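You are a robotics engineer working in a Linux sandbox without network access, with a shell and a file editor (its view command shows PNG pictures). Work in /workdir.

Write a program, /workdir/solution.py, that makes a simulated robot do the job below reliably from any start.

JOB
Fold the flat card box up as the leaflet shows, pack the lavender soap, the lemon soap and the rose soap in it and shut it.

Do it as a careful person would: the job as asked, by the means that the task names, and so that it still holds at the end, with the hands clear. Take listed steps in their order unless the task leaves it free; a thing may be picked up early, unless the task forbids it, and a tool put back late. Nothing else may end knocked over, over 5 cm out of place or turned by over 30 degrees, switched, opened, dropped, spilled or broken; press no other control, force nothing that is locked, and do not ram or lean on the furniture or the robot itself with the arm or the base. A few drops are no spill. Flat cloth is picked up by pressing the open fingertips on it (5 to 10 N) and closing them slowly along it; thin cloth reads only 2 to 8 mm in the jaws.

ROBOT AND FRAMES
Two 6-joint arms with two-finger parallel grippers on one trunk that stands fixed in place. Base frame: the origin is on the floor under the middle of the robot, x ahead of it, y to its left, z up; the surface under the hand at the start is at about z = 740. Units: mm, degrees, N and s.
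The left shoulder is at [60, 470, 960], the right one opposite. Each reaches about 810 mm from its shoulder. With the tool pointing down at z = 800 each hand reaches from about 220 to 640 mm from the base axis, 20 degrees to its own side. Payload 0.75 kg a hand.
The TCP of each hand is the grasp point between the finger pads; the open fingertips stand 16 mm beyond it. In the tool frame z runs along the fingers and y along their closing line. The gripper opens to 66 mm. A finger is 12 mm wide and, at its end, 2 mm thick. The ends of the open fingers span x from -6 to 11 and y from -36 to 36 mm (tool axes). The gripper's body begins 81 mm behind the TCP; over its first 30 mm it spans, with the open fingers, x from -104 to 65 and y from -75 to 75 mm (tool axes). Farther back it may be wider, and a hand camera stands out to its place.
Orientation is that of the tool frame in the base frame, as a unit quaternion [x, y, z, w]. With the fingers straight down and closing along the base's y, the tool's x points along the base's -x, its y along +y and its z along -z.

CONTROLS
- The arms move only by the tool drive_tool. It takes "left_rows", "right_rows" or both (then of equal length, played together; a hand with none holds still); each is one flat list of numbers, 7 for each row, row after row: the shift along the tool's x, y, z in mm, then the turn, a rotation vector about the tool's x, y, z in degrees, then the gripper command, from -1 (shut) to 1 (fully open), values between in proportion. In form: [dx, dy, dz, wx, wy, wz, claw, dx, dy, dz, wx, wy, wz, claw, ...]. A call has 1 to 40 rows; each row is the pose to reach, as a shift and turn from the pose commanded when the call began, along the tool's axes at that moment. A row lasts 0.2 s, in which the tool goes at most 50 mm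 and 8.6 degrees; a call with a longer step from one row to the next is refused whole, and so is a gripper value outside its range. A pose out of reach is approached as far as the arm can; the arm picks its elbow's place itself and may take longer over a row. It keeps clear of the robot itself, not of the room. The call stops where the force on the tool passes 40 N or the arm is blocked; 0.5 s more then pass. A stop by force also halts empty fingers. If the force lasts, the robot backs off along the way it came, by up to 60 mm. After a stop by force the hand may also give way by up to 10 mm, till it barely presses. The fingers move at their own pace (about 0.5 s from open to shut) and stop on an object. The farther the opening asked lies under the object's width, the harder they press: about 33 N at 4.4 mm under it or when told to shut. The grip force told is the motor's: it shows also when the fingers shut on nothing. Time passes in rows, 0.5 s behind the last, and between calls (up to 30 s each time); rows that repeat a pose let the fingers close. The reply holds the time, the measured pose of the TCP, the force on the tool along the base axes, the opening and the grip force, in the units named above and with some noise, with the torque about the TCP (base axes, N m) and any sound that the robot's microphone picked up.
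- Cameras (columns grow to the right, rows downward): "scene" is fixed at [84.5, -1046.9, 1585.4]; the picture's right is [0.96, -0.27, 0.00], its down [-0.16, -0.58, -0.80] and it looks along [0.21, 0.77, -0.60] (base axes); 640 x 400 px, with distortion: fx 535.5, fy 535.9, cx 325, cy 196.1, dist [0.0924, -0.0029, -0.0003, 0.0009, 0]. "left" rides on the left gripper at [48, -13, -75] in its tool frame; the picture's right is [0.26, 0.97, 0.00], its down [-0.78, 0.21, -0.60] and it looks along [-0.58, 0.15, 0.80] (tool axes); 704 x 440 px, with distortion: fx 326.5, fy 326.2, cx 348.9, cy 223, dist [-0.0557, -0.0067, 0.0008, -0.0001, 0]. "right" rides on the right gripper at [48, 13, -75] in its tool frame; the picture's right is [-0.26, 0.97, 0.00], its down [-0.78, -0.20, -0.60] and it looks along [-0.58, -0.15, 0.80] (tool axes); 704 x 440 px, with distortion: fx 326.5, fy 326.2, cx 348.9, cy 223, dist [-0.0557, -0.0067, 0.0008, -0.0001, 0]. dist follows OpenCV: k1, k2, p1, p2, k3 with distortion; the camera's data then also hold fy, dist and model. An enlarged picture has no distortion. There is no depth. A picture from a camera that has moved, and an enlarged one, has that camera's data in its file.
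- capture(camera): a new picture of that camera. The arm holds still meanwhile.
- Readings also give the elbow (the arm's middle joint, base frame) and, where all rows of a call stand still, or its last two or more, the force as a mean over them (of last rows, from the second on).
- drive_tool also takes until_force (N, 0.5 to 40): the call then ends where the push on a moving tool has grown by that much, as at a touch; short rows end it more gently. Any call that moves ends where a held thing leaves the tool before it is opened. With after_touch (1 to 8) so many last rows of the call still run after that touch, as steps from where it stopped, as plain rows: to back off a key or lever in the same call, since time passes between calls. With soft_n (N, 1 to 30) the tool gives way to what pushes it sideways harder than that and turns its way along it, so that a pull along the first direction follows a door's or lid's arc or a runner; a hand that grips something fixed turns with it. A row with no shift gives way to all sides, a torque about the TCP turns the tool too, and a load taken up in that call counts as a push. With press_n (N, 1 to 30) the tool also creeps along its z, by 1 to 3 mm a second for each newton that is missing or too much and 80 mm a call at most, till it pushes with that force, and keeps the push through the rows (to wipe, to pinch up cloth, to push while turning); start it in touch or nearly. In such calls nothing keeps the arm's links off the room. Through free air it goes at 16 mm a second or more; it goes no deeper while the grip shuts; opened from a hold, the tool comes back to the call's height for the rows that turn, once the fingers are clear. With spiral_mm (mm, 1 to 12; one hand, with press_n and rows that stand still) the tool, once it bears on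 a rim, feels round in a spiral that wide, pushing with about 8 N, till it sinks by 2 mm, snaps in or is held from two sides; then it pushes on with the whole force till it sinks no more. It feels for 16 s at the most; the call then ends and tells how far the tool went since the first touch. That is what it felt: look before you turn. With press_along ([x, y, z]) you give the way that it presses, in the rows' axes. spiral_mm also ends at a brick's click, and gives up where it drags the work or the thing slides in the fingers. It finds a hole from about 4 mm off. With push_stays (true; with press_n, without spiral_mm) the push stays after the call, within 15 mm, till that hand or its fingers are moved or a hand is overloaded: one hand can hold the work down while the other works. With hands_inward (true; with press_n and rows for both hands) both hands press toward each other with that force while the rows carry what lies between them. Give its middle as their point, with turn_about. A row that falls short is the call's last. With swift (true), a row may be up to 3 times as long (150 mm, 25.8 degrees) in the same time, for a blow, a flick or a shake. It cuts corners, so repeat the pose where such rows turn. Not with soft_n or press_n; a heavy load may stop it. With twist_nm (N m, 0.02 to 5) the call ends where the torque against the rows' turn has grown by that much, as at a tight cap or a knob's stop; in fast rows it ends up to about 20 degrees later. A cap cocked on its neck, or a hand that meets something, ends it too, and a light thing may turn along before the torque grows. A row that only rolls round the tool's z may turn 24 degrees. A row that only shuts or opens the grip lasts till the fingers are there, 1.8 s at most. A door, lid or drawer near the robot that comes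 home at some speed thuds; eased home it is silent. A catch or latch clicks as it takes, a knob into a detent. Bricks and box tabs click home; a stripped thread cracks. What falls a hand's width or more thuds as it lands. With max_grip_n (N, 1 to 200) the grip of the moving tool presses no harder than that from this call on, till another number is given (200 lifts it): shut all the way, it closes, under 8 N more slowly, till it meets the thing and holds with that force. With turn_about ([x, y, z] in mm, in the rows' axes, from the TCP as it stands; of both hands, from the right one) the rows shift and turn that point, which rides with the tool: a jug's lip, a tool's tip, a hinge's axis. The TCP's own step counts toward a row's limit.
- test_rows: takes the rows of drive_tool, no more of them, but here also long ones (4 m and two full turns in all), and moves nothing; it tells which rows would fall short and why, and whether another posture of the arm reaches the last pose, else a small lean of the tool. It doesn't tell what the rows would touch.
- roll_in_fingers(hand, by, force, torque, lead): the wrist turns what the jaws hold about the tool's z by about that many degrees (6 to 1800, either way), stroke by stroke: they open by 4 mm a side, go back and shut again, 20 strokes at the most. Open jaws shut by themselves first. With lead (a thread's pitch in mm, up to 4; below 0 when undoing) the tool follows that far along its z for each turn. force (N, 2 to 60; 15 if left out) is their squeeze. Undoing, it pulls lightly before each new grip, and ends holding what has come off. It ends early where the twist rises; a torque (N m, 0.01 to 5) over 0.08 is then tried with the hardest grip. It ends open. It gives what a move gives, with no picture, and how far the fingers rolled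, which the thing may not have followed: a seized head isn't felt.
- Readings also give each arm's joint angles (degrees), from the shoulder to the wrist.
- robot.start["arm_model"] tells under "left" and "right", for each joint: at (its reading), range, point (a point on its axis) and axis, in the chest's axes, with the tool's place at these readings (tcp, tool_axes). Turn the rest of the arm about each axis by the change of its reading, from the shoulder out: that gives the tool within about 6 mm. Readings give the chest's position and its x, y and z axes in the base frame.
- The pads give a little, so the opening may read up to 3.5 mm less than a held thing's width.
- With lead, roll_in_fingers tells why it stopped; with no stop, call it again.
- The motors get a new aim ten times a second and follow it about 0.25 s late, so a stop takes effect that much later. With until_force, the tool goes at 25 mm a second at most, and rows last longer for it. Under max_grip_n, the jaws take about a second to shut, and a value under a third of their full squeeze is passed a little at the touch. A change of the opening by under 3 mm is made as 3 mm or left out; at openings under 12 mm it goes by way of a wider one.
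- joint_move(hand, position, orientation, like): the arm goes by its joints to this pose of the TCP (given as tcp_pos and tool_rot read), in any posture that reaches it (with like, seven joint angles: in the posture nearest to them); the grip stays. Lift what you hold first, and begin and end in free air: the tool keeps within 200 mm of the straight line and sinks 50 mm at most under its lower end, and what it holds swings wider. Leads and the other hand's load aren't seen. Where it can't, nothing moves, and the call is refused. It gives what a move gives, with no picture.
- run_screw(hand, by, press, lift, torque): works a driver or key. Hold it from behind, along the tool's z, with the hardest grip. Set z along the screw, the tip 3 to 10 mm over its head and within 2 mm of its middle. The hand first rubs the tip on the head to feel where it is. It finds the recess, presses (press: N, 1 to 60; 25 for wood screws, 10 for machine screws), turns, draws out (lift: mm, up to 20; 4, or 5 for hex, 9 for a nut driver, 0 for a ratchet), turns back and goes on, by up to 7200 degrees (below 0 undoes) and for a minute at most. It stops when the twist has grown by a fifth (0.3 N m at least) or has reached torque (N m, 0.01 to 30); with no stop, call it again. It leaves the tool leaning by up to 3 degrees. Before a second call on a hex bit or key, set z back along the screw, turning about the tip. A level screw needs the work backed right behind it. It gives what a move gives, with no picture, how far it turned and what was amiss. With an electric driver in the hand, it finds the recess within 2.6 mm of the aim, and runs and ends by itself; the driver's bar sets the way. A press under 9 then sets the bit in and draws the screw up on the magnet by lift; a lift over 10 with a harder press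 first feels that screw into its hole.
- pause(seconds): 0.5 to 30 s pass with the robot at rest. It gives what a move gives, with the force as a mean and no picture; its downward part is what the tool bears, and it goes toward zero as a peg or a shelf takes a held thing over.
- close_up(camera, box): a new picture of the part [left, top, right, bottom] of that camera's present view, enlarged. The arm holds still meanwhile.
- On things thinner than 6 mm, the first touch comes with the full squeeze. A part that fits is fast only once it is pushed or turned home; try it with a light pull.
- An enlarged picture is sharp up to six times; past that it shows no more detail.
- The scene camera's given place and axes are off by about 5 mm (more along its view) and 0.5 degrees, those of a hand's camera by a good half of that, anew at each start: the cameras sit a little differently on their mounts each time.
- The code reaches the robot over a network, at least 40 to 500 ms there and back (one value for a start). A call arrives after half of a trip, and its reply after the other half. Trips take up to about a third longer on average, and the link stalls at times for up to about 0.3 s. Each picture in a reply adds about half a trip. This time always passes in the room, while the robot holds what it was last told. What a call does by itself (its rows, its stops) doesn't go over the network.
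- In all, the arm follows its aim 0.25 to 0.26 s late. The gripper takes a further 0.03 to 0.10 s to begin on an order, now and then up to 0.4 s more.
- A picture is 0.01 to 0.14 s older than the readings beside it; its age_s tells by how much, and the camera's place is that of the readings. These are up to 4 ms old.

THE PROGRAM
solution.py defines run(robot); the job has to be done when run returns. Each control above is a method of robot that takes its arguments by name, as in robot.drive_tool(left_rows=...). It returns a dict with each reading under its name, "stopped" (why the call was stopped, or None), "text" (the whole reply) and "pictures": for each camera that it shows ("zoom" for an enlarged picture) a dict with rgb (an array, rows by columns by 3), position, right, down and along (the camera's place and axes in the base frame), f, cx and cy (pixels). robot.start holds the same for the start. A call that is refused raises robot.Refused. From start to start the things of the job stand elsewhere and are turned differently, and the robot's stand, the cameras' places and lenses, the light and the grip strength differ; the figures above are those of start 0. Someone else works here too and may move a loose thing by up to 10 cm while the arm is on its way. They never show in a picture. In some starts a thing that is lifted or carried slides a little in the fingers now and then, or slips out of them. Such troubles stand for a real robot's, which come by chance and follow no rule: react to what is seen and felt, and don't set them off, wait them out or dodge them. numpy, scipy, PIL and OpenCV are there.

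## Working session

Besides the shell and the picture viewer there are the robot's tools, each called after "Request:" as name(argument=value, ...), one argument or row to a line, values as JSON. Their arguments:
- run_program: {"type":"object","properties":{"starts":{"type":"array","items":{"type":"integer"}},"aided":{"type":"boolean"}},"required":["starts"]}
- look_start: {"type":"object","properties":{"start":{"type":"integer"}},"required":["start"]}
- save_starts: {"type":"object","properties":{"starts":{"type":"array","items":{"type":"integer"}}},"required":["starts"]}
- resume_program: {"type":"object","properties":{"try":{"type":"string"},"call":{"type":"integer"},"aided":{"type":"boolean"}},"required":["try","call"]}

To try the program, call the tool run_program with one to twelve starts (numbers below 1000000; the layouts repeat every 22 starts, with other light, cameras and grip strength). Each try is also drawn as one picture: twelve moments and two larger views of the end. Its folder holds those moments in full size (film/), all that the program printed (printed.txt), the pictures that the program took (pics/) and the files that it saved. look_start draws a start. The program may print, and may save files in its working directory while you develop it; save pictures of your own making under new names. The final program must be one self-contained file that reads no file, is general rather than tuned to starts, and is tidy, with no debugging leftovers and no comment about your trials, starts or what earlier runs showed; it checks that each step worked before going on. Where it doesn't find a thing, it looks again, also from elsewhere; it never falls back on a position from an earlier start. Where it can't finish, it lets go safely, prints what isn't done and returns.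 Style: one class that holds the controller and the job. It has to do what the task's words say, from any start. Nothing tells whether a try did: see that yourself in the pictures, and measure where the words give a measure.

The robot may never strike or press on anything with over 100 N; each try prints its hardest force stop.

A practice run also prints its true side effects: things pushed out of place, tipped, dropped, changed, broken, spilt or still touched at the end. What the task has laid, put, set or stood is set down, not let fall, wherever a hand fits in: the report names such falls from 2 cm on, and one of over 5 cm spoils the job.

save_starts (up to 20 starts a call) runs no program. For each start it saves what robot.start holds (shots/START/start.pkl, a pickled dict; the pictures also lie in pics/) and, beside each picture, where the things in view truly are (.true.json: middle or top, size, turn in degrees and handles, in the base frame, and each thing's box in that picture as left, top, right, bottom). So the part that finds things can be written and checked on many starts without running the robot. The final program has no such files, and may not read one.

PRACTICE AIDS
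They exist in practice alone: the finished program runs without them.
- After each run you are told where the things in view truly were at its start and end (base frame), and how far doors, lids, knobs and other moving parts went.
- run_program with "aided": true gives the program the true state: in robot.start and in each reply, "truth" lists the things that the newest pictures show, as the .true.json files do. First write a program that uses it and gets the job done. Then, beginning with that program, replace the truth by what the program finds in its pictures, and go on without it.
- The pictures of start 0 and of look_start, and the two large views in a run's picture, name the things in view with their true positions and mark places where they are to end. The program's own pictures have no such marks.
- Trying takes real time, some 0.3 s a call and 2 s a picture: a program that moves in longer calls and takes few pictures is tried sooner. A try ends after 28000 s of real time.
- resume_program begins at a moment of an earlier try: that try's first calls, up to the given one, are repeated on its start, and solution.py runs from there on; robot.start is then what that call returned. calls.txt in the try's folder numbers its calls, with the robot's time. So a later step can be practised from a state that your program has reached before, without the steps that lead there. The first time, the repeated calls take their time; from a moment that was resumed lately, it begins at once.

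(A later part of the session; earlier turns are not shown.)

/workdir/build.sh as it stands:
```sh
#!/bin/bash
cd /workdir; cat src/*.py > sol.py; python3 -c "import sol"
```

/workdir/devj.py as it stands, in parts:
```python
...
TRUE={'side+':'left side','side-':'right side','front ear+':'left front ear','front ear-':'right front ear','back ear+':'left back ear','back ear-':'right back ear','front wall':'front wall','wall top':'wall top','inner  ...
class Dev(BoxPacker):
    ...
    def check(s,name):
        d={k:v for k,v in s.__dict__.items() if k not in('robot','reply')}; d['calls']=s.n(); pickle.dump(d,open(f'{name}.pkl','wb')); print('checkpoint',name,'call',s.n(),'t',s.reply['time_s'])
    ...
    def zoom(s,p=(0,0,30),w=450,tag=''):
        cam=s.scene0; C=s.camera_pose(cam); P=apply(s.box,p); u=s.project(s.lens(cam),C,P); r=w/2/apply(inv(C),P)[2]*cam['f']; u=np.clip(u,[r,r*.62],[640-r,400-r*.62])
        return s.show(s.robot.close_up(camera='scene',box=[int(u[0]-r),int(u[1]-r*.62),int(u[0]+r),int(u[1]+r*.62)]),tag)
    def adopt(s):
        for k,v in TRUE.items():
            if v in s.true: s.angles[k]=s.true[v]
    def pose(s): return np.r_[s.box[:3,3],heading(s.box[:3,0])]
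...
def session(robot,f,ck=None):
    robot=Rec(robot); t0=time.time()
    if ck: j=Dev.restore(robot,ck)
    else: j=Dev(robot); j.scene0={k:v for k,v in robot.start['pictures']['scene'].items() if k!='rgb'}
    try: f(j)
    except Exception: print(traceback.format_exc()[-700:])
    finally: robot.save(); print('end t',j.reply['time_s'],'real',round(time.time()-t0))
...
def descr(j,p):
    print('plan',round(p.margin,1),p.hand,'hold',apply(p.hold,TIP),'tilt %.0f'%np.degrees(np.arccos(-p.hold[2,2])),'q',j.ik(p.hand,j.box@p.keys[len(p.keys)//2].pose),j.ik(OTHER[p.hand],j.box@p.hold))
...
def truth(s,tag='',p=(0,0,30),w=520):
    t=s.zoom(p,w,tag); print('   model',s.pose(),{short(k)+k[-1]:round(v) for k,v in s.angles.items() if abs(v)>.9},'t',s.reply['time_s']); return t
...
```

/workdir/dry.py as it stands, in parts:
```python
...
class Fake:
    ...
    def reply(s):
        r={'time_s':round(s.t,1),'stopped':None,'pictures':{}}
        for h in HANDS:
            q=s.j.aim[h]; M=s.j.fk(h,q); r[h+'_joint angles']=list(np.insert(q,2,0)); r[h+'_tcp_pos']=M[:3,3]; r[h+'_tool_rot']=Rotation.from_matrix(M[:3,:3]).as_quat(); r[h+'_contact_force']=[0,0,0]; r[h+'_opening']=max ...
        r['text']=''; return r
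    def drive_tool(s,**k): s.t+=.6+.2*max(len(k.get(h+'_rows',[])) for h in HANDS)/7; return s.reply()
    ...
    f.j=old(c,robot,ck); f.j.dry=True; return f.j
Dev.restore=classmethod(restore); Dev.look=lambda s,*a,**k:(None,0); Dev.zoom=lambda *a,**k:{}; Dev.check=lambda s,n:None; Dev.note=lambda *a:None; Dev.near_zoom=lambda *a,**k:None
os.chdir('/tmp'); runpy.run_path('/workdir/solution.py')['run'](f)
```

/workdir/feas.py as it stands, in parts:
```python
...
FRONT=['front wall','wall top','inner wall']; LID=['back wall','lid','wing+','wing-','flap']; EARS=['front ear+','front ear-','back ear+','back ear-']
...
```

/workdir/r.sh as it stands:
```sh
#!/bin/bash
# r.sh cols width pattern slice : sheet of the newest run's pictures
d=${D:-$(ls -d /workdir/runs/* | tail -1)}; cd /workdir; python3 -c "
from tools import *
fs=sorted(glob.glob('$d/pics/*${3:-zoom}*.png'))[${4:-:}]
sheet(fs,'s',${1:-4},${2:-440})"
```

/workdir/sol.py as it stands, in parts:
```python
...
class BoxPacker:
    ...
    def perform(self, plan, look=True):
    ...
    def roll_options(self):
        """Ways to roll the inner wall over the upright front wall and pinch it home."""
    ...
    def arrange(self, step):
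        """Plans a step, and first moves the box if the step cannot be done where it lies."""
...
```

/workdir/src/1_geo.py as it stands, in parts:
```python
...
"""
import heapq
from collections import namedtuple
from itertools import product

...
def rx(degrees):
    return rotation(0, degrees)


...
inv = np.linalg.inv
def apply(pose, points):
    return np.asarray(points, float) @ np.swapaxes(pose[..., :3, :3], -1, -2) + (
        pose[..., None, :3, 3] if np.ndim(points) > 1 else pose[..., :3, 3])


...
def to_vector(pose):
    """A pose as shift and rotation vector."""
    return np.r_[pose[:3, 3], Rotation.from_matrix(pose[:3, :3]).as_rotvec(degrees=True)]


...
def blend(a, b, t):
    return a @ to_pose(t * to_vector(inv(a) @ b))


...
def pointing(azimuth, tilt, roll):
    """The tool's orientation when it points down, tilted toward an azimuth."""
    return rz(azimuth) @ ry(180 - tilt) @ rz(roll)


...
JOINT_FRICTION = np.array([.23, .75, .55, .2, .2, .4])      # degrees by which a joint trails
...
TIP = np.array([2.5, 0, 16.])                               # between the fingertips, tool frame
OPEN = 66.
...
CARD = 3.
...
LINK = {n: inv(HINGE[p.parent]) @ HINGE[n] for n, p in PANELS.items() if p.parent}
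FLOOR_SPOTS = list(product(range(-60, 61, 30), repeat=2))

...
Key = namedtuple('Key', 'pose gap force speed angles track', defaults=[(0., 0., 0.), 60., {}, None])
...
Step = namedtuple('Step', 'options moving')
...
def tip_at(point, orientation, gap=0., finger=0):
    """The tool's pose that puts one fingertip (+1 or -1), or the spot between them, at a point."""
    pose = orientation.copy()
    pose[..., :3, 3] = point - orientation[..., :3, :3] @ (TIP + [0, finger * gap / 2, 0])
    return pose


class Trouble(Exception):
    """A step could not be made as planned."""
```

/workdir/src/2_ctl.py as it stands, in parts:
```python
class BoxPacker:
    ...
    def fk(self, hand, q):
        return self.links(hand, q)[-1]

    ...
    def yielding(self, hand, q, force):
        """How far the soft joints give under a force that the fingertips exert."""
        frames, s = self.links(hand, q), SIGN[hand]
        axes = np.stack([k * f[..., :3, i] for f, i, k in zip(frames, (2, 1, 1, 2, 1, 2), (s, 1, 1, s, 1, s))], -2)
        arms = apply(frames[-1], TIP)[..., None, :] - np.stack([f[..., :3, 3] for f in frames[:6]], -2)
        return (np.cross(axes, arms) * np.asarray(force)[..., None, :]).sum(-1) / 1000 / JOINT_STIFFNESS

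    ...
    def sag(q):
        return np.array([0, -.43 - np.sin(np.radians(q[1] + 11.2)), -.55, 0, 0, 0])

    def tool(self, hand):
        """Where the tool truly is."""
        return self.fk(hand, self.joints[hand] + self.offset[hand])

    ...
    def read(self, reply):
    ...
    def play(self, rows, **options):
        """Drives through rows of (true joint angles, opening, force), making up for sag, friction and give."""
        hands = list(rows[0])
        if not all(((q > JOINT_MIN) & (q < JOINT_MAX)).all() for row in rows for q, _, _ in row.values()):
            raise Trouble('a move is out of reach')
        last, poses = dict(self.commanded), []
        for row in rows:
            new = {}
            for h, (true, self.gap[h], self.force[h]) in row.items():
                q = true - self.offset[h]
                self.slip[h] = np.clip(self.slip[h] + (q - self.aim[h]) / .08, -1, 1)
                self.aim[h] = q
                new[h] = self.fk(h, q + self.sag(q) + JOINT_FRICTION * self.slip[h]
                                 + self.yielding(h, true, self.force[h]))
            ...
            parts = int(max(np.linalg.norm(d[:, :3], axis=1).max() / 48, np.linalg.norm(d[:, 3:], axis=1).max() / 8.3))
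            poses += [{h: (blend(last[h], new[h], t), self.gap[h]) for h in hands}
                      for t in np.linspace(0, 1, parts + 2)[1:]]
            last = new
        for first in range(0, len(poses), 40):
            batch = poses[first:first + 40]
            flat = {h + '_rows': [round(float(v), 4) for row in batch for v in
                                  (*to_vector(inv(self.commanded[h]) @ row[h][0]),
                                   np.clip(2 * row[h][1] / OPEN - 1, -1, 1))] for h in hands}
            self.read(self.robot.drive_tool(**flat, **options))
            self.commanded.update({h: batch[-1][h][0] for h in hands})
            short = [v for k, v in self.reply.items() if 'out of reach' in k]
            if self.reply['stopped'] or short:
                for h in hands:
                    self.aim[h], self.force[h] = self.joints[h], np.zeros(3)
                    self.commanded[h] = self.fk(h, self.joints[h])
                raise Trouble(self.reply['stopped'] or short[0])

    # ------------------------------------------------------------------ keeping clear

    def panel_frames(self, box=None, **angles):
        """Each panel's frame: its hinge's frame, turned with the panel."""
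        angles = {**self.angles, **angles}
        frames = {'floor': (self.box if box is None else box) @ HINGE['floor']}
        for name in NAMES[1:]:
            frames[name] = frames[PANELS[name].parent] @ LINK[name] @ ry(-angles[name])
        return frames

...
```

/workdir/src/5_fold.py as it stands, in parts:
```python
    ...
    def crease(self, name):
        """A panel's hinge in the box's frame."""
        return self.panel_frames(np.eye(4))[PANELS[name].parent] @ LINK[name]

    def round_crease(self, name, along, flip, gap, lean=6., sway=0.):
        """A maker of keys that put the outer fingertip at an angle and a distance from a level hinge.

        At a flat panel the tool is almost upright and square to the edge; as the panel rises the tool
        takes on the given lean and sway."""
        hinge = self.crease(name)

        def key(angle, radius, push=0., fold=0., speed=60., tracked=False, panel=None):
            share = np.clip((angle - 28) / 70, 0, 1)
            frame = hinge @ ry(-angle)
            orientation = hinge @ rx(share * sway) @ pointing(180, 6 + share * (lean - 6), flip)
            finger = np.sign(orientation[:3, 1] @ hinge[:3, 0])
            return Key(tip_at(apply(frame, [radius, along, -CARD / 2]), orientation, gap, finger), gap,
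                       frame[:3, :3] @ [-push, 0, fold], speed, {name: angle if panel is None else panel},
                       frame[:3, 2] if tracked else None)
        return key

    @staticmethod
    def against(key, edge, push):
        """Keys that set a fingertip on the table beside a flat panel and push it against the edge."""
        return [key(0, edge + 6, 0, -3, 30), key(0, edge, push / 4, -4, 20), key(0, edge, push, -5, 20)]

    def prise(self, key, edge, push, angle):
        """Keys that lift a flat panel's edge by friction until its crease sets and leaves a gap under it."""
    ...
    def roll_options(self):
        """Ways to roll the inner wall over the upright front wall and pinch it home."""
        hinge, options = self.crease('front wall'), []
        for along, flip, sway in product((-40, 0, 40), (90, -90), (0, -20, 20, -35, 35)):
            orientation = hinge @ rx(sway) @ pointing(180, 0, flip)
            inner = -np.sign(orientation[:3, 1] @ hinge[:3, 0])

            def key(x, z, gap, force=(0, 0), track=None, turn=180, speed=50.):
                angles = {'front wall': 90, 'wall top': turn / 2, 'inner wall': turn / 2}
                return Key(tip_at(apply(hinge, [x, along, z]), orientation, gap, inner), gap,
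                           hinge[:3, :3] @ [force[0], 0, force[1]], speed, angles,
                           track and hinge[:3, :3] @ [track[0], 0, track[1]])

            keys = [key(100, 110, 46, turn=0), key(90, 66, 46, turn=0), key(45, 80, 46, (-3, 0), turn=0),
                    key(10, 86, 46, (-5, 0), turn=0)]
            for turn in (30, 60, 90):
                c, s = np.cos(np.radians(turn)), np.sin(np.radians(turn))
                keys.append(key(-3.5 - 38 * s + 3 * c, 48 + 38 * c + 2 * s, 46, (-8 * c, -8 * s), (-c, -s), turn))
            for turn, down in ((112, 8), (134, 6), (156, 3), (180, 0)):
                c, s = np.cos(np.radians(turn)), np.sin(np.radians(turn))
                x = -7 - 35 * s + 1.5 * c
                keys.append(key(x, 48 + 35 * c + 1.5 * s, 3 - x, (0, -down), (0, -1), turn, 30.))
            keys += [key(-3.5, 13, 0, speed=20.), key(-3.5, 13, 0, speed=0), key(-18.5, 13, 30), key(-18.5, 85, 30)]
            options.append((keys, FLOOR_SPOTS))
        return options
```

```bash
cd /workdir && export OMP_NUM_THREADS=1 OPENBLAS_NUM_THREADS=1 && python3 - <<'E'
p='src/5_fold.py'; s=open(p).read()
a=s.index("    def round_crease("); b=s.index("    @staticmethod\n    def against")
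s=s[:a]+'''    def round_crease(self, name, along, flip, gap, lean=6., sway=0.):
        """A maker of keys that put the outer fingertip on the outermost panel of those on a level hinge.

        A key is given by that panel's slope and the distance from its own hinge. At a flat panel the tool
        is almost upright and square to the edge; as it rises the tool takes on the given lean and sway."""
        hinge, chain = self.crease(name), CHAINS.get(name, {name: 1})

        def bent(slope):
            elastic = min(slope / sum(chain.values()), ELASTIC)
            angles = {part: elastic * weight for part, weight in chain.items()}
            return {**angles, name: slope - sum(angles.values()) + elastic}

        def key(slope, radius, push=0., fold=0., speed=60., tracked=False, panel=None):
            share = np.clip((slope - 28) / 70, 0, 1)
            frame = self.panel_frames(np.eye(4), **bent(slope))[list(chain)[-1]]
            orientation = hinge @ rx(share * sway) @ pointing(180, 6 + share * (lean - 6), flip)
            finger = np.sign(orientation[:3, 1] @ hinge[:3, 0])
            return Key(tip_at(apply(frame, [radius, along, -CARD / 2]), orientation, gap, finger), gap,
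                       frame[:3, :3] @ [-push, 0, fold], speed, bent(slope if panel is None else panel),
                       frame[:3, 2] if tracked else None)
        return key

'''+s[b:]
open(p,'w').write(s)
p='src/1_geo.py'; s=open(p).read()
s=s.replace("FLOOR_SPOTS =","""# Panels that hang on one another, and how much each crease bends while the first stays below ELASTIC degrees.
CHAINS = {'front wall': {'front wall': 1, 'wall top': .9, 'inner wall': .85},
          'back wall': {'back wall': 1, 'lid': .85, 'flap': .2}}
ELASTIC = 12.
FLOOR_SPOTS =""")
open(p,'w').write(s)
E
./build.sh; cat > solution.py <<'E'
import sys; sys.path.insert(0,'/workdir')
from feas import *
def nt(s,hand,key,extra):
    d=apply(inv(s.box)@s.tool(hand),TIP)-apply(key.pose,TIP)
    print('   ',[round(v) for k,v in key.angles.items()],'err',d,'extra %.1f'%extra,end='')
    if getattr(s,'look_now',1) and (key.track is None or key.angles['front wall']>25): s.zoom((0,110,30),340); print('      ',[s.true[k] for k in FRONT])
    else: print()
Dev.note=nt
def options(self):
    out=[]; edge=45.8; push=9
    for along,flip in product((-76,76,0),(90,-90)):
        key=self.round_crease('front wall',along,flip,46.)
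        e=edge if abs(along)>70 or along==0 else edge+3
        keys=[key(20,e+24,panel=0),key(4,e+8,panel=0),key(0,e+6,0,-3,30),key(0,e,push/4,-4,20),key(0,e,push,-5,20),key(0,e,push,-1,20),
              key(8,e,push,1.5,30),key(16,e,push,2.5,30,True),key(28,e,push,3.5,30),key(38,e,push,4,30),key(38,e+10,speed=30.1),key(15,e+12,panel=5)]
        keys+=[key(0,e+6,0,-3,30),key(0,e,push/4,-4,20),key(0,e,push,-5,20),key(0,e,push,-1,20),key(8,e,push,1.5,30),key(16,e,push,2.5,30,True),key(32,e,push-1,3.5,30,True),key(50,e,6,3.5,30,True),key(70,e-2,3,3,30,True),key(90,e-7,1,3,40,True),key(112,e-10,0,3,40,True),key(112,e-10,0,3,0),key(80,e-10),key(50,e-10),key(50,e+40,speed=61)]
        x=apply(self.crease('front wall'),[0,along,0])[0]
        out.append((keys,[(x*.8,y) for y in range(-60,61,20)]))
    return out
def job(j):
    p=j.arrange(Step(options(j),FRONT)); descr(j,p); j.perform(p,look=False); j.angles['front wall']=58
    j.truth(); j.adopt(); j.check('front')
def run(robot): session(robot,job,'040_start1/ears')
E
sed -i 's/Dev.zoom=lambda \*a,\*\*k:{}/Dev.true=__import__("collections").defaultdict(float); Dev.adopt=lambda s:None; Dev.zoom=lambda *a,**k:{}/' dry.py; python3 dry.py | tail -22 | cut -c1-150
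```

```text
plan 10.0 left hold [-60.8 -40.    3. ] tilt 14 q [  54.    41.2   87.4    5.8   47.4 -139.3] [ 44.9  36.6  98.   14.3  54.6 -29.8]
    [0, 0, 0] err [ 0. -0.  0.] extra 0.0       [0.1, -0.0, -0.0]
    [0, 0, 0] err [ 0. -0.  0.] extra 0.0       [0.1, -0.0, -0.0]
    [0, 0, 0] err [-0.  0.  0.] extra 0.0       [0.1, -0.0, -0.0]
    [6, 5, 5] err [ 0. -0.  0.] extra -0.0
    [17, 11, 10] err [ 0.  0. -0.] extra -0.0       [0.1, -0.0, -0.0]
    [17, 11, 10] err [ 0. -0.  0.] extra -0.0       [0.1, -0.0, -0.0]
    [2, 2, 2] err [-0.  0.  0.] extra -0.0       [0.1, -0.0, -0.0]
    [0, 0, 0] err [ 0. -0.  0.] extra -0.0       [0.1, -0.0, -0.0]
    [0, 0, 0] err [-0.  0.  0.] extra -0.0       [0.1, -0.0, -0.0]
    [6, 5, 5] err [ 0. -0.  0.] extra -0.0
    [12, 10, 10] err [-0. -0.  0.] extra -0.0
    [29, 11, 10] err [0. 0. 0.] extra -0.0       [0.1, -0.0, -0.0]
    [49, 11, 10] err [-0.  0. -0.] extra -0.0       [0.1, -0.0, -0.0]
    [69, 11, 10] err [ 0. -0.  0.] extra -0.0       [0.1, -0.0, -0.0]
    [91, 11, 10] err [ 0. -0.  0.] extra -0.0       [0.1, -0.0, -0.0]
    [29, 11, 10] err [0. 0. 0.] extra -0.0       [0.1, -0.0, -0.0]
    [29, 11, 10] err [-0.  0.  0.] extra -0.0       [0.1, -0.0, -0.0]
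   model [ 384.8 -123.4  742.5   -9.6] {'s+': 85, 's-': 85, 'fe+': 90, 'fe-': 90, 'be+': 90, 'be-': 90, 'fwl': 58} t 54.6
end t 54.6 real 0
```

Request:
resume_program(
  try="040_start1",
  call=183,
  aided=true,
)

```text
start 1: the program ran to its end; ended at 641 s after 40 calls; force stops 0; side effects: soap box is still touched; picture: runs/042_start1/film.png
truly, at the start (base frame, mm): flat card box middle [339.0, -127.0, 741.0], turned 135.0 degrees; lavender soap middle [496.0, 158.0, 761.0], turned -131.0 degrees; flat card box inside top [338.0, -129.0, 743.0], turned 135.0 degrees; lemon soap middle [553.0, 102.0, 761.0], turned -136.0 degrees; rose soap middle [610.0, 46.0, 761.0], turned -130.0 degrees; flat card box left side middle [421.0, -209.0, 741.0], turned to 0.0 degrees (shut 90.0, open 0.0); flat card box left back ear middle [336.0, -294.0, 741.0], turned to 0.0 degrees (shut 90.0, open 0.0); flat card box left front ear middle [507.0, -123.0, 741.0], turned to -0.0 degrees (shut 90.0, open 0.0); flat card box back wall middle [254.0, -213.0, 741.0], turned to -0.0 degrees (shut 90.0, open 0.0); flat card box right front ear middle [344.0, 41.0, 741.0], turned to -0.0 degrees (shut 90.0, open 0.0); flat card box front wall middle [425.0, -42.0, 741.0], turned to -0.0 degrees (shut 90.0, open 0.0); card box leaflet middle [556.0, -477.0, 873.0], turned -126.0 degrees; flat card box left lid wing middle [245.0, -372.0, 741.0], turned to 0.0 degrees (shut 90.0, open 0.0); flat card box wall top middle [444.0, -23.0, 741.0], turned to -0.0 degrees (shut 90.0, open 0.0); flat card box inner wall middle [463.0, -4.0, 741.0], turned to 0.0 degrees (shut 90.0, open 0.0); flat card box right side middle [257.0, -46.0, 741.0], turned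 to 0.0 degrees (shut 90.0, open 0.0)
truly, at the end (base frame, mm): flat card box middle [387.0, -125.0, 741.0], turned 170.0 degrees; lavender soap middle [496.0, 158.0, 761.0], turned -131.0 degrees; flat card box inside top [387.0, -127.0, 743.0], turned 170.0 degrees; lemon soap middle [553.0, 102.0, 761.0], turned -136.0 degrees; rose soap middle [610.0, 46.0, 761.0], turned -130.0 degrees; flat card box right side middle [295.0, -110.0, 766.0], turned to 84.6 degrees (shut 90.0, open 0.0); flat card box right back ear middle [306.0, -206.0, 768.0], turned to 89.6 degrees (shut 90.0, open 0.0); flat card box inner wall middle [411.0, 16.0, 804.0], turned to 1.4 degrees (shut 90.0, open 0.0); flat card box back wall middle [367.0, -244.0, 741.0], turned to 0.2 degrees (shut 90.0, open 0.0); flat card box wall top middle [409.0, 2.0, 782.0], turned to 5.3 degrees (shut 90.0, open 0.0); flat card box right front ear middle [339.0, -22.0, 768.0], turned to 89.6 degrees (shut 90.0, open 0.0); flat card box left back ear middle [438.0, -229.0, 768.0], turned to 90.0 degrees (shut 90.0, open 0.0); flat card box front wall middle [406.0, -15.0, 760.0], turned to 50.5 degrees (shut 90.0, open 0.0); flat card box left side middle [480.0, -141.0, 766.0], turned to 83.7 degrees (shut 90.0, open 0.0); flat card box left front ear middle [467.0, -43.0, 769.0], turned to 86.6 degrees (shut 90.0, open 0.0); flat card box lid middle [348.0, -358.0, 742.0], turned to -0.2 degrees (shut 90.0, open 0.0)
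truly, parts that move: flat card box left side turns from 90 (shut) to 0 (open) degrees: 0 at the start, 0 to 84 on the way, 83.7 at the end; flat card box left back ear turns from 90 (shut) to 0 (open) degrees: 0 at the start, 0 to 90.1 on the way, 90 at the end; flat card box left front ear turns from 90 (shut) to 0 (open) degrees: -0 at the start, -0 to 90.9 on the way, 86.6 at the end; flat card box back wall turns from 90 (shut) to 0 (open) degrees: -0 at the start, -0 to 0.2 on the way, 0.2 at the end; flat card box right front ear turns from 90 (shut) to 0 (open) degrees: -0 at the start, -0 to 90.8 on the way, 89.6 at the end; flat card box front wall turns from 90 (shut) to 0 (open) degrees: -0 at the start, -0 to 90.6 on the way, 50.5 at the end; flat card box left lid wing turns from 90 (shut) to 0 (open) degrees: 0 at the start, 0 to 0.3 on the way, 0.3 at the end; flat card box wall top turns from 90 (shut) to 0 (open) degrees: -0 at the start, -0 to 17 on the way, 5.3 at the end
: 14, 'wt': 17, 'fw': 14, 'lbe': 90, 'ls': 84, 'lfe': 86}
       [13.5, 17.0, 13.9]
    [17, 11, 10] err [-1.3  0.6 -1.6] extra 0.1  truth  [387.0, -125.0, 741.0] 170.0 0 {'rs': 85, 'rbe': 90, 'rfe': 89, 'iw': -1, 'wt': 2, 'lbe': 90, 'ls': 84, 'lfe': 86}
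       [0.4, 1.9, -1.3]
    [2, 2, 2] err [-0.5 -1.4 -0.7] extra 0.1  truth  [387.0, -125.0, 741.0] 170.0 0 {'rs': 85, 'rbe': 90, 'iw': -1, 'rfe': 89, 'wt': 2, 'lbe': 90, 'ls': 84, 'lfe': 86}
       [0.4, 1.9, -1.3]
    [0, 0, 0] err [ 0.7 -0.5 -0.6] extra 0.1  truth  [387.0, -125.0, 741.0] 170.0 0 {'rs': 85, 'rbe': 90, 'iw': -1, 'wt': 2, 'rfe': 89, 'lbe': 90, 'ls': 84, 'lfe': 86}
       [0.4, 1.9, -1.3]
    [0, 0, 0] err [ 0.7 -1.4 -0.6] extra 0.1  truth  [387.0, -125.0, 741.0] 170.0 0 {'rs': 85, 'rbe': 90, 'iw': -1, 'rfe': 89, 'wt': 2, 'lbe': 90, 'ls': 84, 'lfe': 86}
       [0.3, 1.9, -1.3]
    [6, 5, 5] err [ 0.9 -2.7  0.9] extra -0.7
    [12, 10, 10] err [ 0.6 -2.7  0.4] extra -1.3
    [29, 11, 10] err [ 0.6 -1.8 -2.5] extra -1.3  truth  [387.0, -125.0, 741.0] 170.0 0 {'rs': 85, 'rbe': 90, 'rfe': 89, 'iw': 11, 'wt': 16, 'fw': 27, 'lbe': 90, 'ls': 84, 'lfe': 86}
       [27.2, 15.8, 10.8]
    [49, 11, 10] err [ 0.1  0.5 -2.4] extra -0.9  truth  [387.0, -125.0, 741.0] 170.0 0 {'rs': 85, 'rbe': 90, 'rfe': 89, 'iw': 10, 'wt': 15, 'fw': 46, 'lbe': 90, 'ls': 84, 'lfe': 86}
       [46.1, 15.3, 10.2]
    [69, 11, 10] err [ 0.9 -0.3 -0. ] extra -1.0  truth  [387.0, -125.0, 741.0] 170.0 0 {'rs': 85, 'rbe': 90, 'rfe': 89, 'iw': 8, 'wt': 13, 'fw': 69, 'lbe': 90, 'ls': 84, 'lfe': 86}
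       [68.9, 13.0, 8.1]
    [91, 11, 10] err [1.1 0.2 0.4] extra -0.9  truth  [387.0, -125.0, 741.0] 170.0 0 {'rs': 85, 'rbe': 90, 'iw': 7, 'rfe': 91, 'wt': 12, 'fw': 91, 'lbe': 90, 'ls': 84, 'lfe': 91}
       [90.6, 12.5, 7.1]
    [29, 11, 10] err [-0.7 -0.9 -2.5] extra -0.9  truth  [387.0, -125.0, 741.0] 170.0 0 {'rs': 85, 'rbe': 90, 'rfe': 90, 'iw': 1, 'wt': 5, 'fw': 50, 'lbe': 90, 'ls': 84, 'lfe': 87}
       [50.5, 5.3, 1.4]
    [29, 11, 10] err [-1.8 -0.  -1.9] extra -0.9  truth  [387.0, -125.0, 741.0] 170.0 0 {'rs': 85, 'rbe': 90, 'iw': 1, 'wt': 5, 'rfe': 90, 'lbe': 90, 'fw': 50, 'ls': 84, 'lfe': 87}
       [50.5, 5.3, 1.4]
  truth  [387.0, -125.0, 741.0] 170.0 0 {'rs': 85, 'rbe': 90, 'iw': 1, 'wt': 5, 'rfe': 90, 'lbe': 90, 'fw': 50, 'ls': 84, 'lfe': 87}
   model [ 384.8 -123.4  742.5   -9.6] {'s+': 85, 's-': 85, 'fe+': 90, 'fe-': 90, 'be+': 90, 'be-': 90, 'fwl': 58} t 639.1
checkpoint front call 223 t 639.1
end t 639.1 real 176
```

```bash
cd /workdir && export OMP_NUM_THREADS=1 OPENBLAS_NUM_THREADS=1 && cp solution.py exp_front.py && cat > solution.py <<'E'
import sys; sys.path.insert(0,'/workdir')
from feas import *
def nt(s,hand,key,extra):
    d=apply(inv(s.box)@s.tool(hand),TIP)-apply(key.pose,TIP)
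    so=sys.stdout; sys.stdout=open('/dev/null','w'); s.zoom((0,90,50),300); sys.stdout=so
    print('   ',[round(v) for k,v in key.angles.items()],'err',d,'extra %.1f'%extra,'gap',s.reply[hand+'_opening'],[s.true.get(TRUE[k]) for k in FRONT+EARS[:2]+['side+','side-']])
Dev.note=nt
def job(j):
    p=j.arrange(Step(j.roll_options(),FRONT+EARS[:2])); descr(j,p); print(apply(p.keys[0].pose,TIP),p.keys[0].pose[:3,2]); j.perform(p,look=False); j.angles.update(dict.fromkeys(FRONT,90))
    j.truth(); j.check('roll')
def run(robot): session(robot,job,'042_start1/front')
E
python3 dry.py | tail -22 | cut -c1-150
```

```text
plan 10.0 left hold [ -0. -60.   3.] tilt 4 q [ 66.7  52.5  65.3 -39.7  48.9 -99.6] [ 42.5  32.4 105.   -1.3  39.1  61.3]
[  0.  219.5 111.5] [ 0.6 -0.  -0.8]
    [90, 15, 15] err [-0. -0. -0.] extra -0.0 gap 46.0 [50.5, 5.3, 1.4, 86.6, 89.6, 83.7, 84.6]
    [90, 30, 30] err [0. 0. 0.] extra 0.0 gap 46.0 [50.5, 5.3, 1.4, 86.6, 89.6, 83.7, 84.6]
    [90, 45, 45] err [-0. -0.  0.] extra 0.0 gap 46.0 [50.5, 5.3, 1.4, 86.6, 89.6, 83.7, 84.6]
    [90, 56, 56] err [-0. -0.  0.] extra 0.0 gap 43.01334479996143 [50.5, 5.3, 1.4, 86.6, 89.6, 83.7, 84.6]
    [90, 67, 67] err [-0. -0. -0.] extra 0.0 gap 36.21888056754128 [50.5, 5.3, 1.4, 86.6, 89.6, 83.7, 84.6]
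    [90, 78, 78] err [ 0. -0.  0.] extra 0.0 gap 25.606100694116915 [50.5, 5.3, 1.4, 86.6, 89.6, 83.7, 84.6]
    [90, 90, 90] err [-0. -0. -0.] extra 0.0 gap 11.500000000000004 [50.5, 5.3, 1.4, 86.6, 89.6, 83.7, 84.6]
    [90, 90, 90] err [-0. -0.  0.] extra 0.0 gap 2.5 [50.5, 5.3, 1.4, 86.6, 89.6, 83.7, 84.6]
    [90, 90, 90] err [ 0. -0. -0.] extra 0.0 gap 30.0 [50.5, 5.3, 1.4, 86.6, 89.6, 83.7, 84.6]
   model [ 384.8 -123.4  742.5   -9.6] {'s+': 84, 's-': 85, 'fe+': 87, 'fe-': 90, 'be+': 90, 'be-': 90, 'fwl': 90, 'wtp': 90, 'iwl': 90} t 30.6
end t 30.6 real 0
```

Request:
resume_program(
  try="042_start1",
  call=223,
  aided=true,
)

```text
start 1: the program ran to its end; ended at 673 s after 16 calls; force stops 0; side effects: soap box is still touched; soap box front is still touched; soap box inner is still touched; picture: runs/043_start1/film.png
truly, at the start (base frame, mm): flat card box middle [339.0, -127.0, 741.0], turned 135.0 degrees; lavender soap middle [496.0, 158.0, 761.0], turned -131.0 degrees; flat card box inside top [338.0, -129.0, 743.0], turned 135.0 degrees; lemon soap middle [553.0, 102.0, 761.0], turned -136.0 degrees; rose soap middle [610.0, 46.0, 761.0], turned -130.0 degrees; flat card box left side middle [421.0, -209.0, 741.0], turned to 0.0 degrees (shut 90.0, open 0.0); flat card box left back ear middle [336.0, -294.0, 741.0], turned to 0.0 degrees (shut 90.0, open 0.0); flat card box left front ear middle [507.0, -123.0, 741.0], turned to -0.0 degrees (shut 90.0, open 0.0); flat card box back wall middle [254.0, -213.0, 741.0], turned to -0.0 degrees (shut 90.0, open 0.0); flat card box right front ear middle [344.0, 41.0, 741.0], turned to -0.0 degrees (shut 90.0, open 0.0); flat card box front wall middle [425.0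, -42.0, 741.0], turned to -0.0 degrees (shut 90.0, open 0.0); card box leaflet middle [556.0, -477.0, 873.0], turned -126.0 degrees; flat card box left lid wing middle [245.0, -372.0, 741.0], turned to 0.0 degrees (shut 90.0, open 0.0); flat card box wall top middle [444.0, -23.0, 741.0], turned to -0.0 degrees (shut 90.0, open 0.0); flat card box inner wall middle [463.0, -4.0, 741.0], turned to 0.0 degrees (shut 90.0, open 0.0); flat card box right side middle [257.0, -46.0, 741.0], turned to 0.0 degrees (shut 90.0, open 0.0)
truly, at the end (base frame, mm): flat card box middle [387.0, -126.0, 741.0], turned 170.0 degrees; lavender soap middle [496.0, 158.0, 761.0], turned -131.0 degrees; flat card box inside top [387.0, -127.0, 743.0], turned 170.0 degrees; lemon soap middle [553.0, 102.0, 761.0], turned -136.0 degrees; rose soap middle [610.0, 46.0, 761.0], turned -130.0 degrees; flat card box inner wall middle [401.0, -44.0, 771.0], turned to 95.0 degrees (shut 90.0, open 0.0); flat card box front wall middle [403.0, -30.0, 766.0], turned to 89.0 degrees (shut 90.0, open 0.0); flat card box wall top middle [403.0, -33.0, 791.0], turned to 63.6 degrees (shut 90.0, open 0.0); flat card box right front ear middle [340.0, -23.0, 767.0], turned to 90.0 degrees (shut 90.0, open 0.0); flat card box back wall middle [367.0, -245.0, 742.0], turned to 0.1 degrees (shut 90.0, open 0.0); flat card box left back ear middle [436.0, -228.0, 767.0], turned to 90.0 degrees (shut 90.0, open 0.0); flat card box left front ear middle [465.0, -44.0, 767.0], turned to 90.0 degrees (shut 90.0, open 0.0); flat card box right back ear middle [307.0, -207.0, 767.0], turned to 89.6 degrees (shut 90.0, open 0.0); flat card box left side middle [478.0, -141.0, 766.0], turned to 87.4 degrees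 (shut 90.0, open 0.0); flat card box right side middle [296.0, -110.0, 766.0], turned to 87.4 degrees (shut 90.0, open 0.0); flat card box lid middle [347.0, -358.0, 742.0], turned to -0.1 degrees (shut 90.0, open 0.0)
truly, parts that move: flat card box left side turns from 90 (shut) to 0 (open) degrees: 0 at the start, 0 to 87.4 on the way, 87.4 at the end; flat card box left back ear turns from 90 (shut) to 0 (open) degrees: 0 at the start, 0 to 90.1 on the way, 90 at the end; flat card box left front ear turns from 90 (shut) to 0 (open) degrees: -0 at the start, -0 to 101.7 on the way, 90 at the end; flat card box back wall turns from 90 (shut) to 0 (open) degrees: -0 at the start, -0 to 0.2 on the way, 0.1 at the end; flat card box right front ear turns from 90 (shut) to 0 (open) degrees: -0 at the start, -0 to 103.7 on the way, 90 at the end; flat card box front wall turns from 90 (shut) to 0 (open) degrees: -0 at the start, -0 to 91.5 on the way, 89 at the end; flat card box left lid wing turns from 90 (shut) to 0 (open) degrees: 0 at the start, 0 to 0.3 on the way, 0.3 at the end; flat card box wall top turns from 90 (shut) to 0 (open) degrees: -0 at the start, -0 to 63.6 on the way, 63.6 at the end
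plan 10.0 left hold [ -0. -60.   3.] tilt 4 q [ 66.7  52.5  65.3 -39.7  48.9 -99.6] [ 42.5  32.4 105.   -1.3  39.1  61.3]
[  0.  219.5 111.5] [ 0.6 -0.  -0.8]
    [90, 15, 15] err [-3.3 -7.3 -0.5] extra -2.0 gap 45.5 [91.5, 30.6, 13.0, 101.5, 103.7, 83.3, 84.1]
    [90, 30, 30] err [-3.4 -3.3 -2.5] extra -2.0 gap 45.9 [91.5, 56.8, 13.0, 101.7, 103.7, 83.2, 84.0]
    [90, 45, 45] err [-0.9 -1.7  2.2] extra -1.2 gap 45.5 [91.4, 54.0, 40.4, 100.6, 103.3, 83.9, 84.1]
    [90, 56, 56] err [-1.7 -0.7 -5.4] extra -2.0 gap 42.5 [89.3, 60.4, 65.3, 92.3, 92.2, 85.9, 86.0]
    [90, 67, 67] err [-1.5 -0.6 -1.8] extra -2.0 gap 34.4 [90.5, 61.3, 80.3, 92.8, 92.8, 86.7, 86.7]
  ! 672.7 stopped in row 2 (left hand): the held thing left the tool; the commanded pose is now the measured one {}
                                                                                                  ~~~~~~~~~^^^^^^^^^^^^^^
  File "/workdir/sol.py", line 873, in perform
    return self.follow(plan.hand, plan.keys)
           ~~~~~~~~~~~^^^^^^^^^^^^^^^^^^^^^^
  File "/workdir/sol.py", line 849, in follow
    self.move(paths, speed=key.speed)
    ~~~~~~~~~^^^^^^^^^^^^^^^^^^^^^^^^
  File "/workdir/sol.py", line 313, in move
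    self.play(rows, **options)
    ~~~~~~~~~^^^^^^^^^^^^^^^^^
  File "/workdir/sol.py", line 346, in play
    raise Trouble(self.reply['stopped'] or short[0])
sol.Trouble: stopped in row 2 (left hand): the held thing left the tool; the commanded pose is now the measured one

end t 672.7 real 74
```

```bash
cd /workdir && ls runs/043_start1/pics | grep zoom.png | tail -6; ./r.sh 3 520 zoom -5: ; ls runs/043_start1/film
```

```text
271_zoom.png
279_zoom.png
281_zoom.png
283_zoom.png
285_zoom.png
287_zoom.png
00_562s.png
01_562s.png
02_592s.png
03_592s.png
04_592s.png
05_625s.png
06_625s.png
07_660s.png
08_660s.png
09_660s.png
10_673s.png
11_673s.png
```

View /workdir/v/s.png

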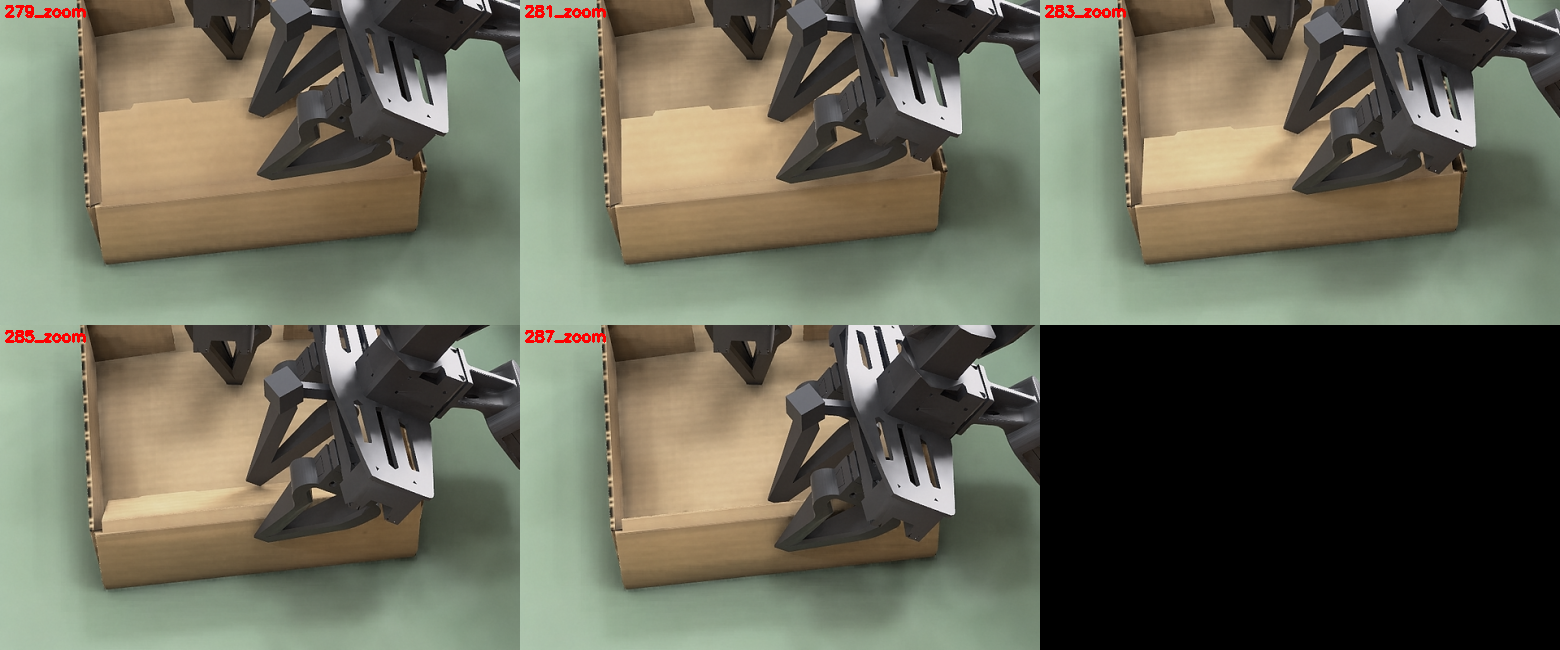

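```bash
cd /workdir && export OMP_NUM_THREADS=1 OPENBLAS_NUM_THREADS=1 && python3 - <<'E'
p='src/2_ctl.py'; s=open(p).read()
a=s.index("        last, poses = dict(self.commanded), []"); b=s.index("    # ------------------------------------------------------------------ keeping clear")
s=s[:a]+'''        goals = []
        for row in rows:
            goals.append({})
            for h, (true, self.gap[h], self.force[h]) in row.items():
                q = true - self.offset[h]
                self.slip[h] = np.clip(self.slip[h] + (q - self.aim[h]) / .08, -1, 1)
                self.aim[h] = q
                goals[-1][h] = self.fk(h, q + self.sag(q) + JOINT_FRICTION * self.slip[h]
                                       + self.yielding(h, true, self.force[h])), self.gap[h]
        while goals:
            goals = self.drive(goals, options)

    def drive(self, goals, options):
        """Sends as many rows of (commanded pose, opening) as one call takes, and returns the others."""
        hands, last, rows = list(goals[0]), self.commanded, []
        for goal in goals:
            d = np.array([to_vector(inv(last[h]) @ goal[h][0]) for h in hands])
            parts = int(max(np.linalg.norm(d[:, :3], axis=1).max() / 48, np.linalg.norm(d[:, 3:], axis=1).max() / 8.3))
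            rows += [{h: (blend(last[h], goal[h][0], t), goal[h][1]) for h in hands}
                     for t in np.linspace(0, 1, parts + 2)[1:]]
            last = {h: goal[h][0] for h in hands}
        flat = {h + '_rows': [round(float(v), 4) for row in rows[:40] for v in
                              (*to_vector(inv(self.commanded[h]) @ row[h][0]), 2 * row[h][1] / OPEN - 1)] for h in hands}
        self.read(self.robot.drive_tool(**flat, **options))
        why = self.reply['stopped'] or next((v for k, v in self.reply.items() if 'out of reach' in k), None)
        if not why:
            self.commanded.update({h: rows[:40][-1][h][0] for h in hands})
            return rows[40:]
        self.commanded.update({h: self.fk(h, self.joints[h]) for h in hands})
        if slipped := re.search(r'row (\\d+).*left the tool', why):
            return rows[int(slipped[1]):] or rows[-1:]
        for h in hands:
            self.aim[h], self.force[h] = self.joints[h], np.zeros(3)
        raise Trouble(why)

'''+s[b:]
s=s.replace("2 * row[h][1] / OPEN - 1)] for h in hands}","np.clip(2 * row[h][1] / OPEN - 1, -1, 1))]\n                for h in hands}")
open(p,'w').write(s)
p='src/1_geo.py'; s=open(p).read(); s=s.replace("import heapq\n","import heapq\nimport re\n"); open(p,'w').write(s)
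p='src/5_fold.py'; s=open(p).read()
s=s.replace("keys += [key(-3.5, 13, 0, speed=20.), key(-3.5, 13, 0, speed=0), key(-18.5, 13, 30), key(-18.5, 85, 30)]",
"keys += [key(-3.5, 13, 0, speed=20.), key(-3.5, 12, 0, (0, -14), speed=21.), key(-3.5, 13, 0, speed=0), key(-3.5, 13, 0, speed=22.), key(-18.5, 13, 30), key(-18.5, 85, 30)]")
open(p,'w').write(s)
E
./build.sh; python3 dry.py | tail -2 | cut -c1-150
```

```text
   model [ 384.8 -123.4  742.5   -9.6] {'s+': 84, 's-': 85, 'fe+': 87, 'fe-': 90, 'be+': 90, 'be-': 90, 'fwl': 90, 'wtp': 90, 'iwl': 90} t 34.2
end t 34.2 real 0
```

Request:
resume_program(
  try="042_start1",
  call=223,
  aided=true,
)

```text
start 1: the program ran to its end; ended at 697 s after 31 calls; force stops 0; side effects: soap box is still touched; picture: runs/044_start1/film.png
truly, at the start (base frame, mm): flat card box middle [339.0, -127.0, 741.0], turned 135.0 degrees; lavender soap middle [496.0, 158.0, 761.0], turned -131.0 degrees; flat card box inside top [338.0, -129.0, 743.0], turned 135.0 degrees; lemon soap middle [553.0, 102.0, 761.0], turned -136.0 degrees; rose soap middle [610.0, 46.0, 761.0], turned -130.0 degrees; flat card box left side middle [421.0, -209.0, 741.0], turned to 0.0 degrees (shut 90.0, open 0.0); flat card box left back ear middle [336.0, -294.0, 741.0], turned to 0.0 degrees (shut 90.0, open 0.0); flat card box left front ear middle [507.0, -123.0, 741.0], turned to -0.0 degrees (shut 90.0, open 0.0); flat card box back wall middle [254.0, -213.0, 741.0], turned to -0.0 degrees (shut 90.0, open 0.0); flat card box right front ear middle [344.0, 41.0, 741.0], turned to -0.0 degrees (shut 90.0, open 0.0); flat card box front wall middle [425.0, -42.0, 741.0], turned to -0.0 degrees (shut 90.0,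 open 0.0); card box leaflet middle [556.0, -477.0, 873.0], turned -126.0 degrees; flat card box left lid wing middle [245.0, -372.0, 741.0], turned to 0.0 degrees (shut 90.0, open 0.0); flat card box wall top middle [444.0, -23.0, 741.0], turned to -0.0 degrees (shut 90.0, open 0.0); flat card box inner wall middle [463.0, -4.0, 741.0], turned to 0.0 degrees (shut 90.0, open 0.0); flat card box right side middle [257.0, -46.0, 741.0], turned to 0.0 degrees (shut 90.0, open 0.0)
truly, at the end (base frame, mm): flat card box middle [388.0, -128.0, 741.0], turned 170.0 degrees; lavender soap middle [496.0, 158.0, 761.0], turned -131.0 degrees; flat card box inside top [388.0, -129.0, 743.0], turned 170.0 degrees; lemon soap middle [553.0, 102.0, 761.0], turned -136.0 degrees; rose soap middle [610.0, 46.0, 761.0], turned -130.0 degrees; flat card box inner wall middle [407.0, -25.0, 796.0], turned to 70.2 degrees (shut 90.0, open 0.0); flat card box back wall middle [366.0, -246.0, 741.0], turned to 0.1 degrees (shut 90.0, open 0.0); flat card box left back ear middle [437.0, -231.0, 768.0], turned to 89.9 degrees (shut 90.0, open 0.0); flat card box wall top middle [411.0, -4.0, 783.0], turned to 33.7 degrees (shut 90.0, open 0.0); flat card box right back ear middle [306.0, -207.0, 768.0], turned to 89.5 degrees (shut 90.0, open 0.0); flat card box front wall middle [408.0, -18.0, 761.0], turned to 52.7 degrees (shut 90.0, open 0.0); flat card box right front ear middle [342.0, -23.0, 768.0], turned to 88.1 degrees (shut 90.0, open 0.0); flat card box left front ear middle [469.0, -46.0, 768.0], turned to 86.7 degrees (shut 90.0, open 0.0); flat card box left side middle [480.0, -145.0, 766.0], turned to 84.1 degrees (shut 90.0, open 0.0); flat card box right side middle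 [296.0, -111.0, 766.0], turned to 85.3 degrees (shut 90.0, open 0.0); flat card box lid middle [345.0, -360.0, 742.0], turned to -0.1 degrees (shut 90.0, open 0.0)
truly, parts that move: flat card box left side turns from 90 (shut) to 0 (open) degrees: 0 at the start, 0 to 88 on the way, 84.1 at the end; flat card box left back ear turns from 90 (shut) to 0 (open) degrees: 0 at the start, 0 to 90 on the way, 89.9 at the end; flat card box left front ear turns from 90 (shut) to 0 (open) degrees: -0 at the start, -0 to 102.4 on the way, 86.7 at the end; flat card box back wall turns from 90 (shut) to 0 (open) degrees: -0 at the start, -0 to 0.3 on the way, 0.1 at the end; flat card box right front ear turns from 90 (shut) to 0 (open) degrees: -0 at the start, -0 to 104.5 on the way, 88.1 at the end; flat card box front wall turns from 90 (shut) to 0 (open) degrees: -0 at the start, -0 to 91.6 on the way, 52.7 at the end; flat card box left lid wing turns from 90 (shut) to 0 (open) degrees: 0 at the start, 0 to 0 on the way, 0 at the end; flat card box wall top turns from 90 (shut) to 0 (open) degrees: -0 at the start, -0 to 60.3 on the way, 33.7 at the end
plan 10.0 left hold [ -0. -60.   3.] tilt 4 q [ 66.5  53.2  66.4 -40.7  47.4 -98.3] [ 42.5  32.4 105.   -1.3  39.1  61.3]
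[  0.  219.5 111.5] [ 0.6 -0.  -0.8]
    [90, 15, 15] err [-3.4 -7.5 -0.5] extra -2.0 gap 45.5 [91.5, 30.9, 13.0, 102.0, 104.2, 83.3, 84.1]
    [90, 30, 30] err [-3.5 -3.2 -2.1] extra -2.0 gap 45.9 [91.6, 57.2, 13.0, 102.4, 104.5, 83.2, 83.9]
    [90, 45, 45] err [-1.5 -1.8  2.8] extra -1.0 gap 45.1 [91.5, 54.6, 39.1, 101.2, 103.7, 83.9, 84.1]
    [90, 56, 56] err [-1.2 -0.8 -4.3] extra -2.0 gap 42.5 [89.3, 57.8, 66.6, 92.4, 92.1, 85.5, 85.8]
    [90, 67, 67] err [-0.7  1.5 -4.2] extra -2.0 gap 36.3 [87.7, 58.1, 86.2, 89.3, 89.3, 86.3, 86.3]
  ! 673.1 stopped in row 2 (left hand): the held thing left the tool; the commanded pose is now the measured one {}
    [90, 78, 78] err [ 0.3 -0.6 -1.2] extra -2.0 gap 24.4 [88.7, 56.5, 101.5, 89.5, 89.5, 87.0, 87.0]
  ! 677.8 stopped in row 2 (left hand): the held thing left the tool; the commanded pose is now the measured one {}
    [90, 90, 90] err [ 2.  -3.3  8. ] extra 1.1 gap 12.6 [90.1, 54.3, 118.1, 89.7, 89.7, 87.7, 87.8]
    [90, 90, 90] err [ 2.1 -1.4  8.9] extra 1.1 gap 8.5 [90.6, 58.2, 120.9, 90.0, 90.0, 87.8, 87.8]
    [90, 90, 90] err [ 2.5 -1.3  8.8] extra 1.1 gap 8.1 [90.5, 59.9, 119.6, 90.0, 90.0, 87.9, 87.9]
    [90, 90, 90] err [ 2.6 -1.2  8.1] extra 1.1 gap 8.1 [90.5, 60.3, 119.2, 90.0, 90.0, 88.0, 88.0]
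    [90, 90, 90] err [ 3.1 -2.   9.7] extra 1.1 gap 30.0 [52.7, 33.7, 70.2, 86.7, 88.1, 84.1, 85.3]
  truth  [388.0, -128.0, 741.0] 170.0 0 {'iw': 70, 'lbe': 90, 'wt': 34, 'rbe': 90, 'fw': 53, 'rfe': 88, 'lfe': 87, 'ls': 84, 'rs': 85}
   model [ 384.8 -123.4  742.5   -9.6] {'s+': 84, 's-': 85, 'fe+': 87, 'fe-': 90, 'be+': 90, 'be-': 90, 'fwl': 90, 'wtp': 90, 'iwl': 90} t 695.7
checkpoint roll call 254 t 695.7
end t 695.7 real 130
```

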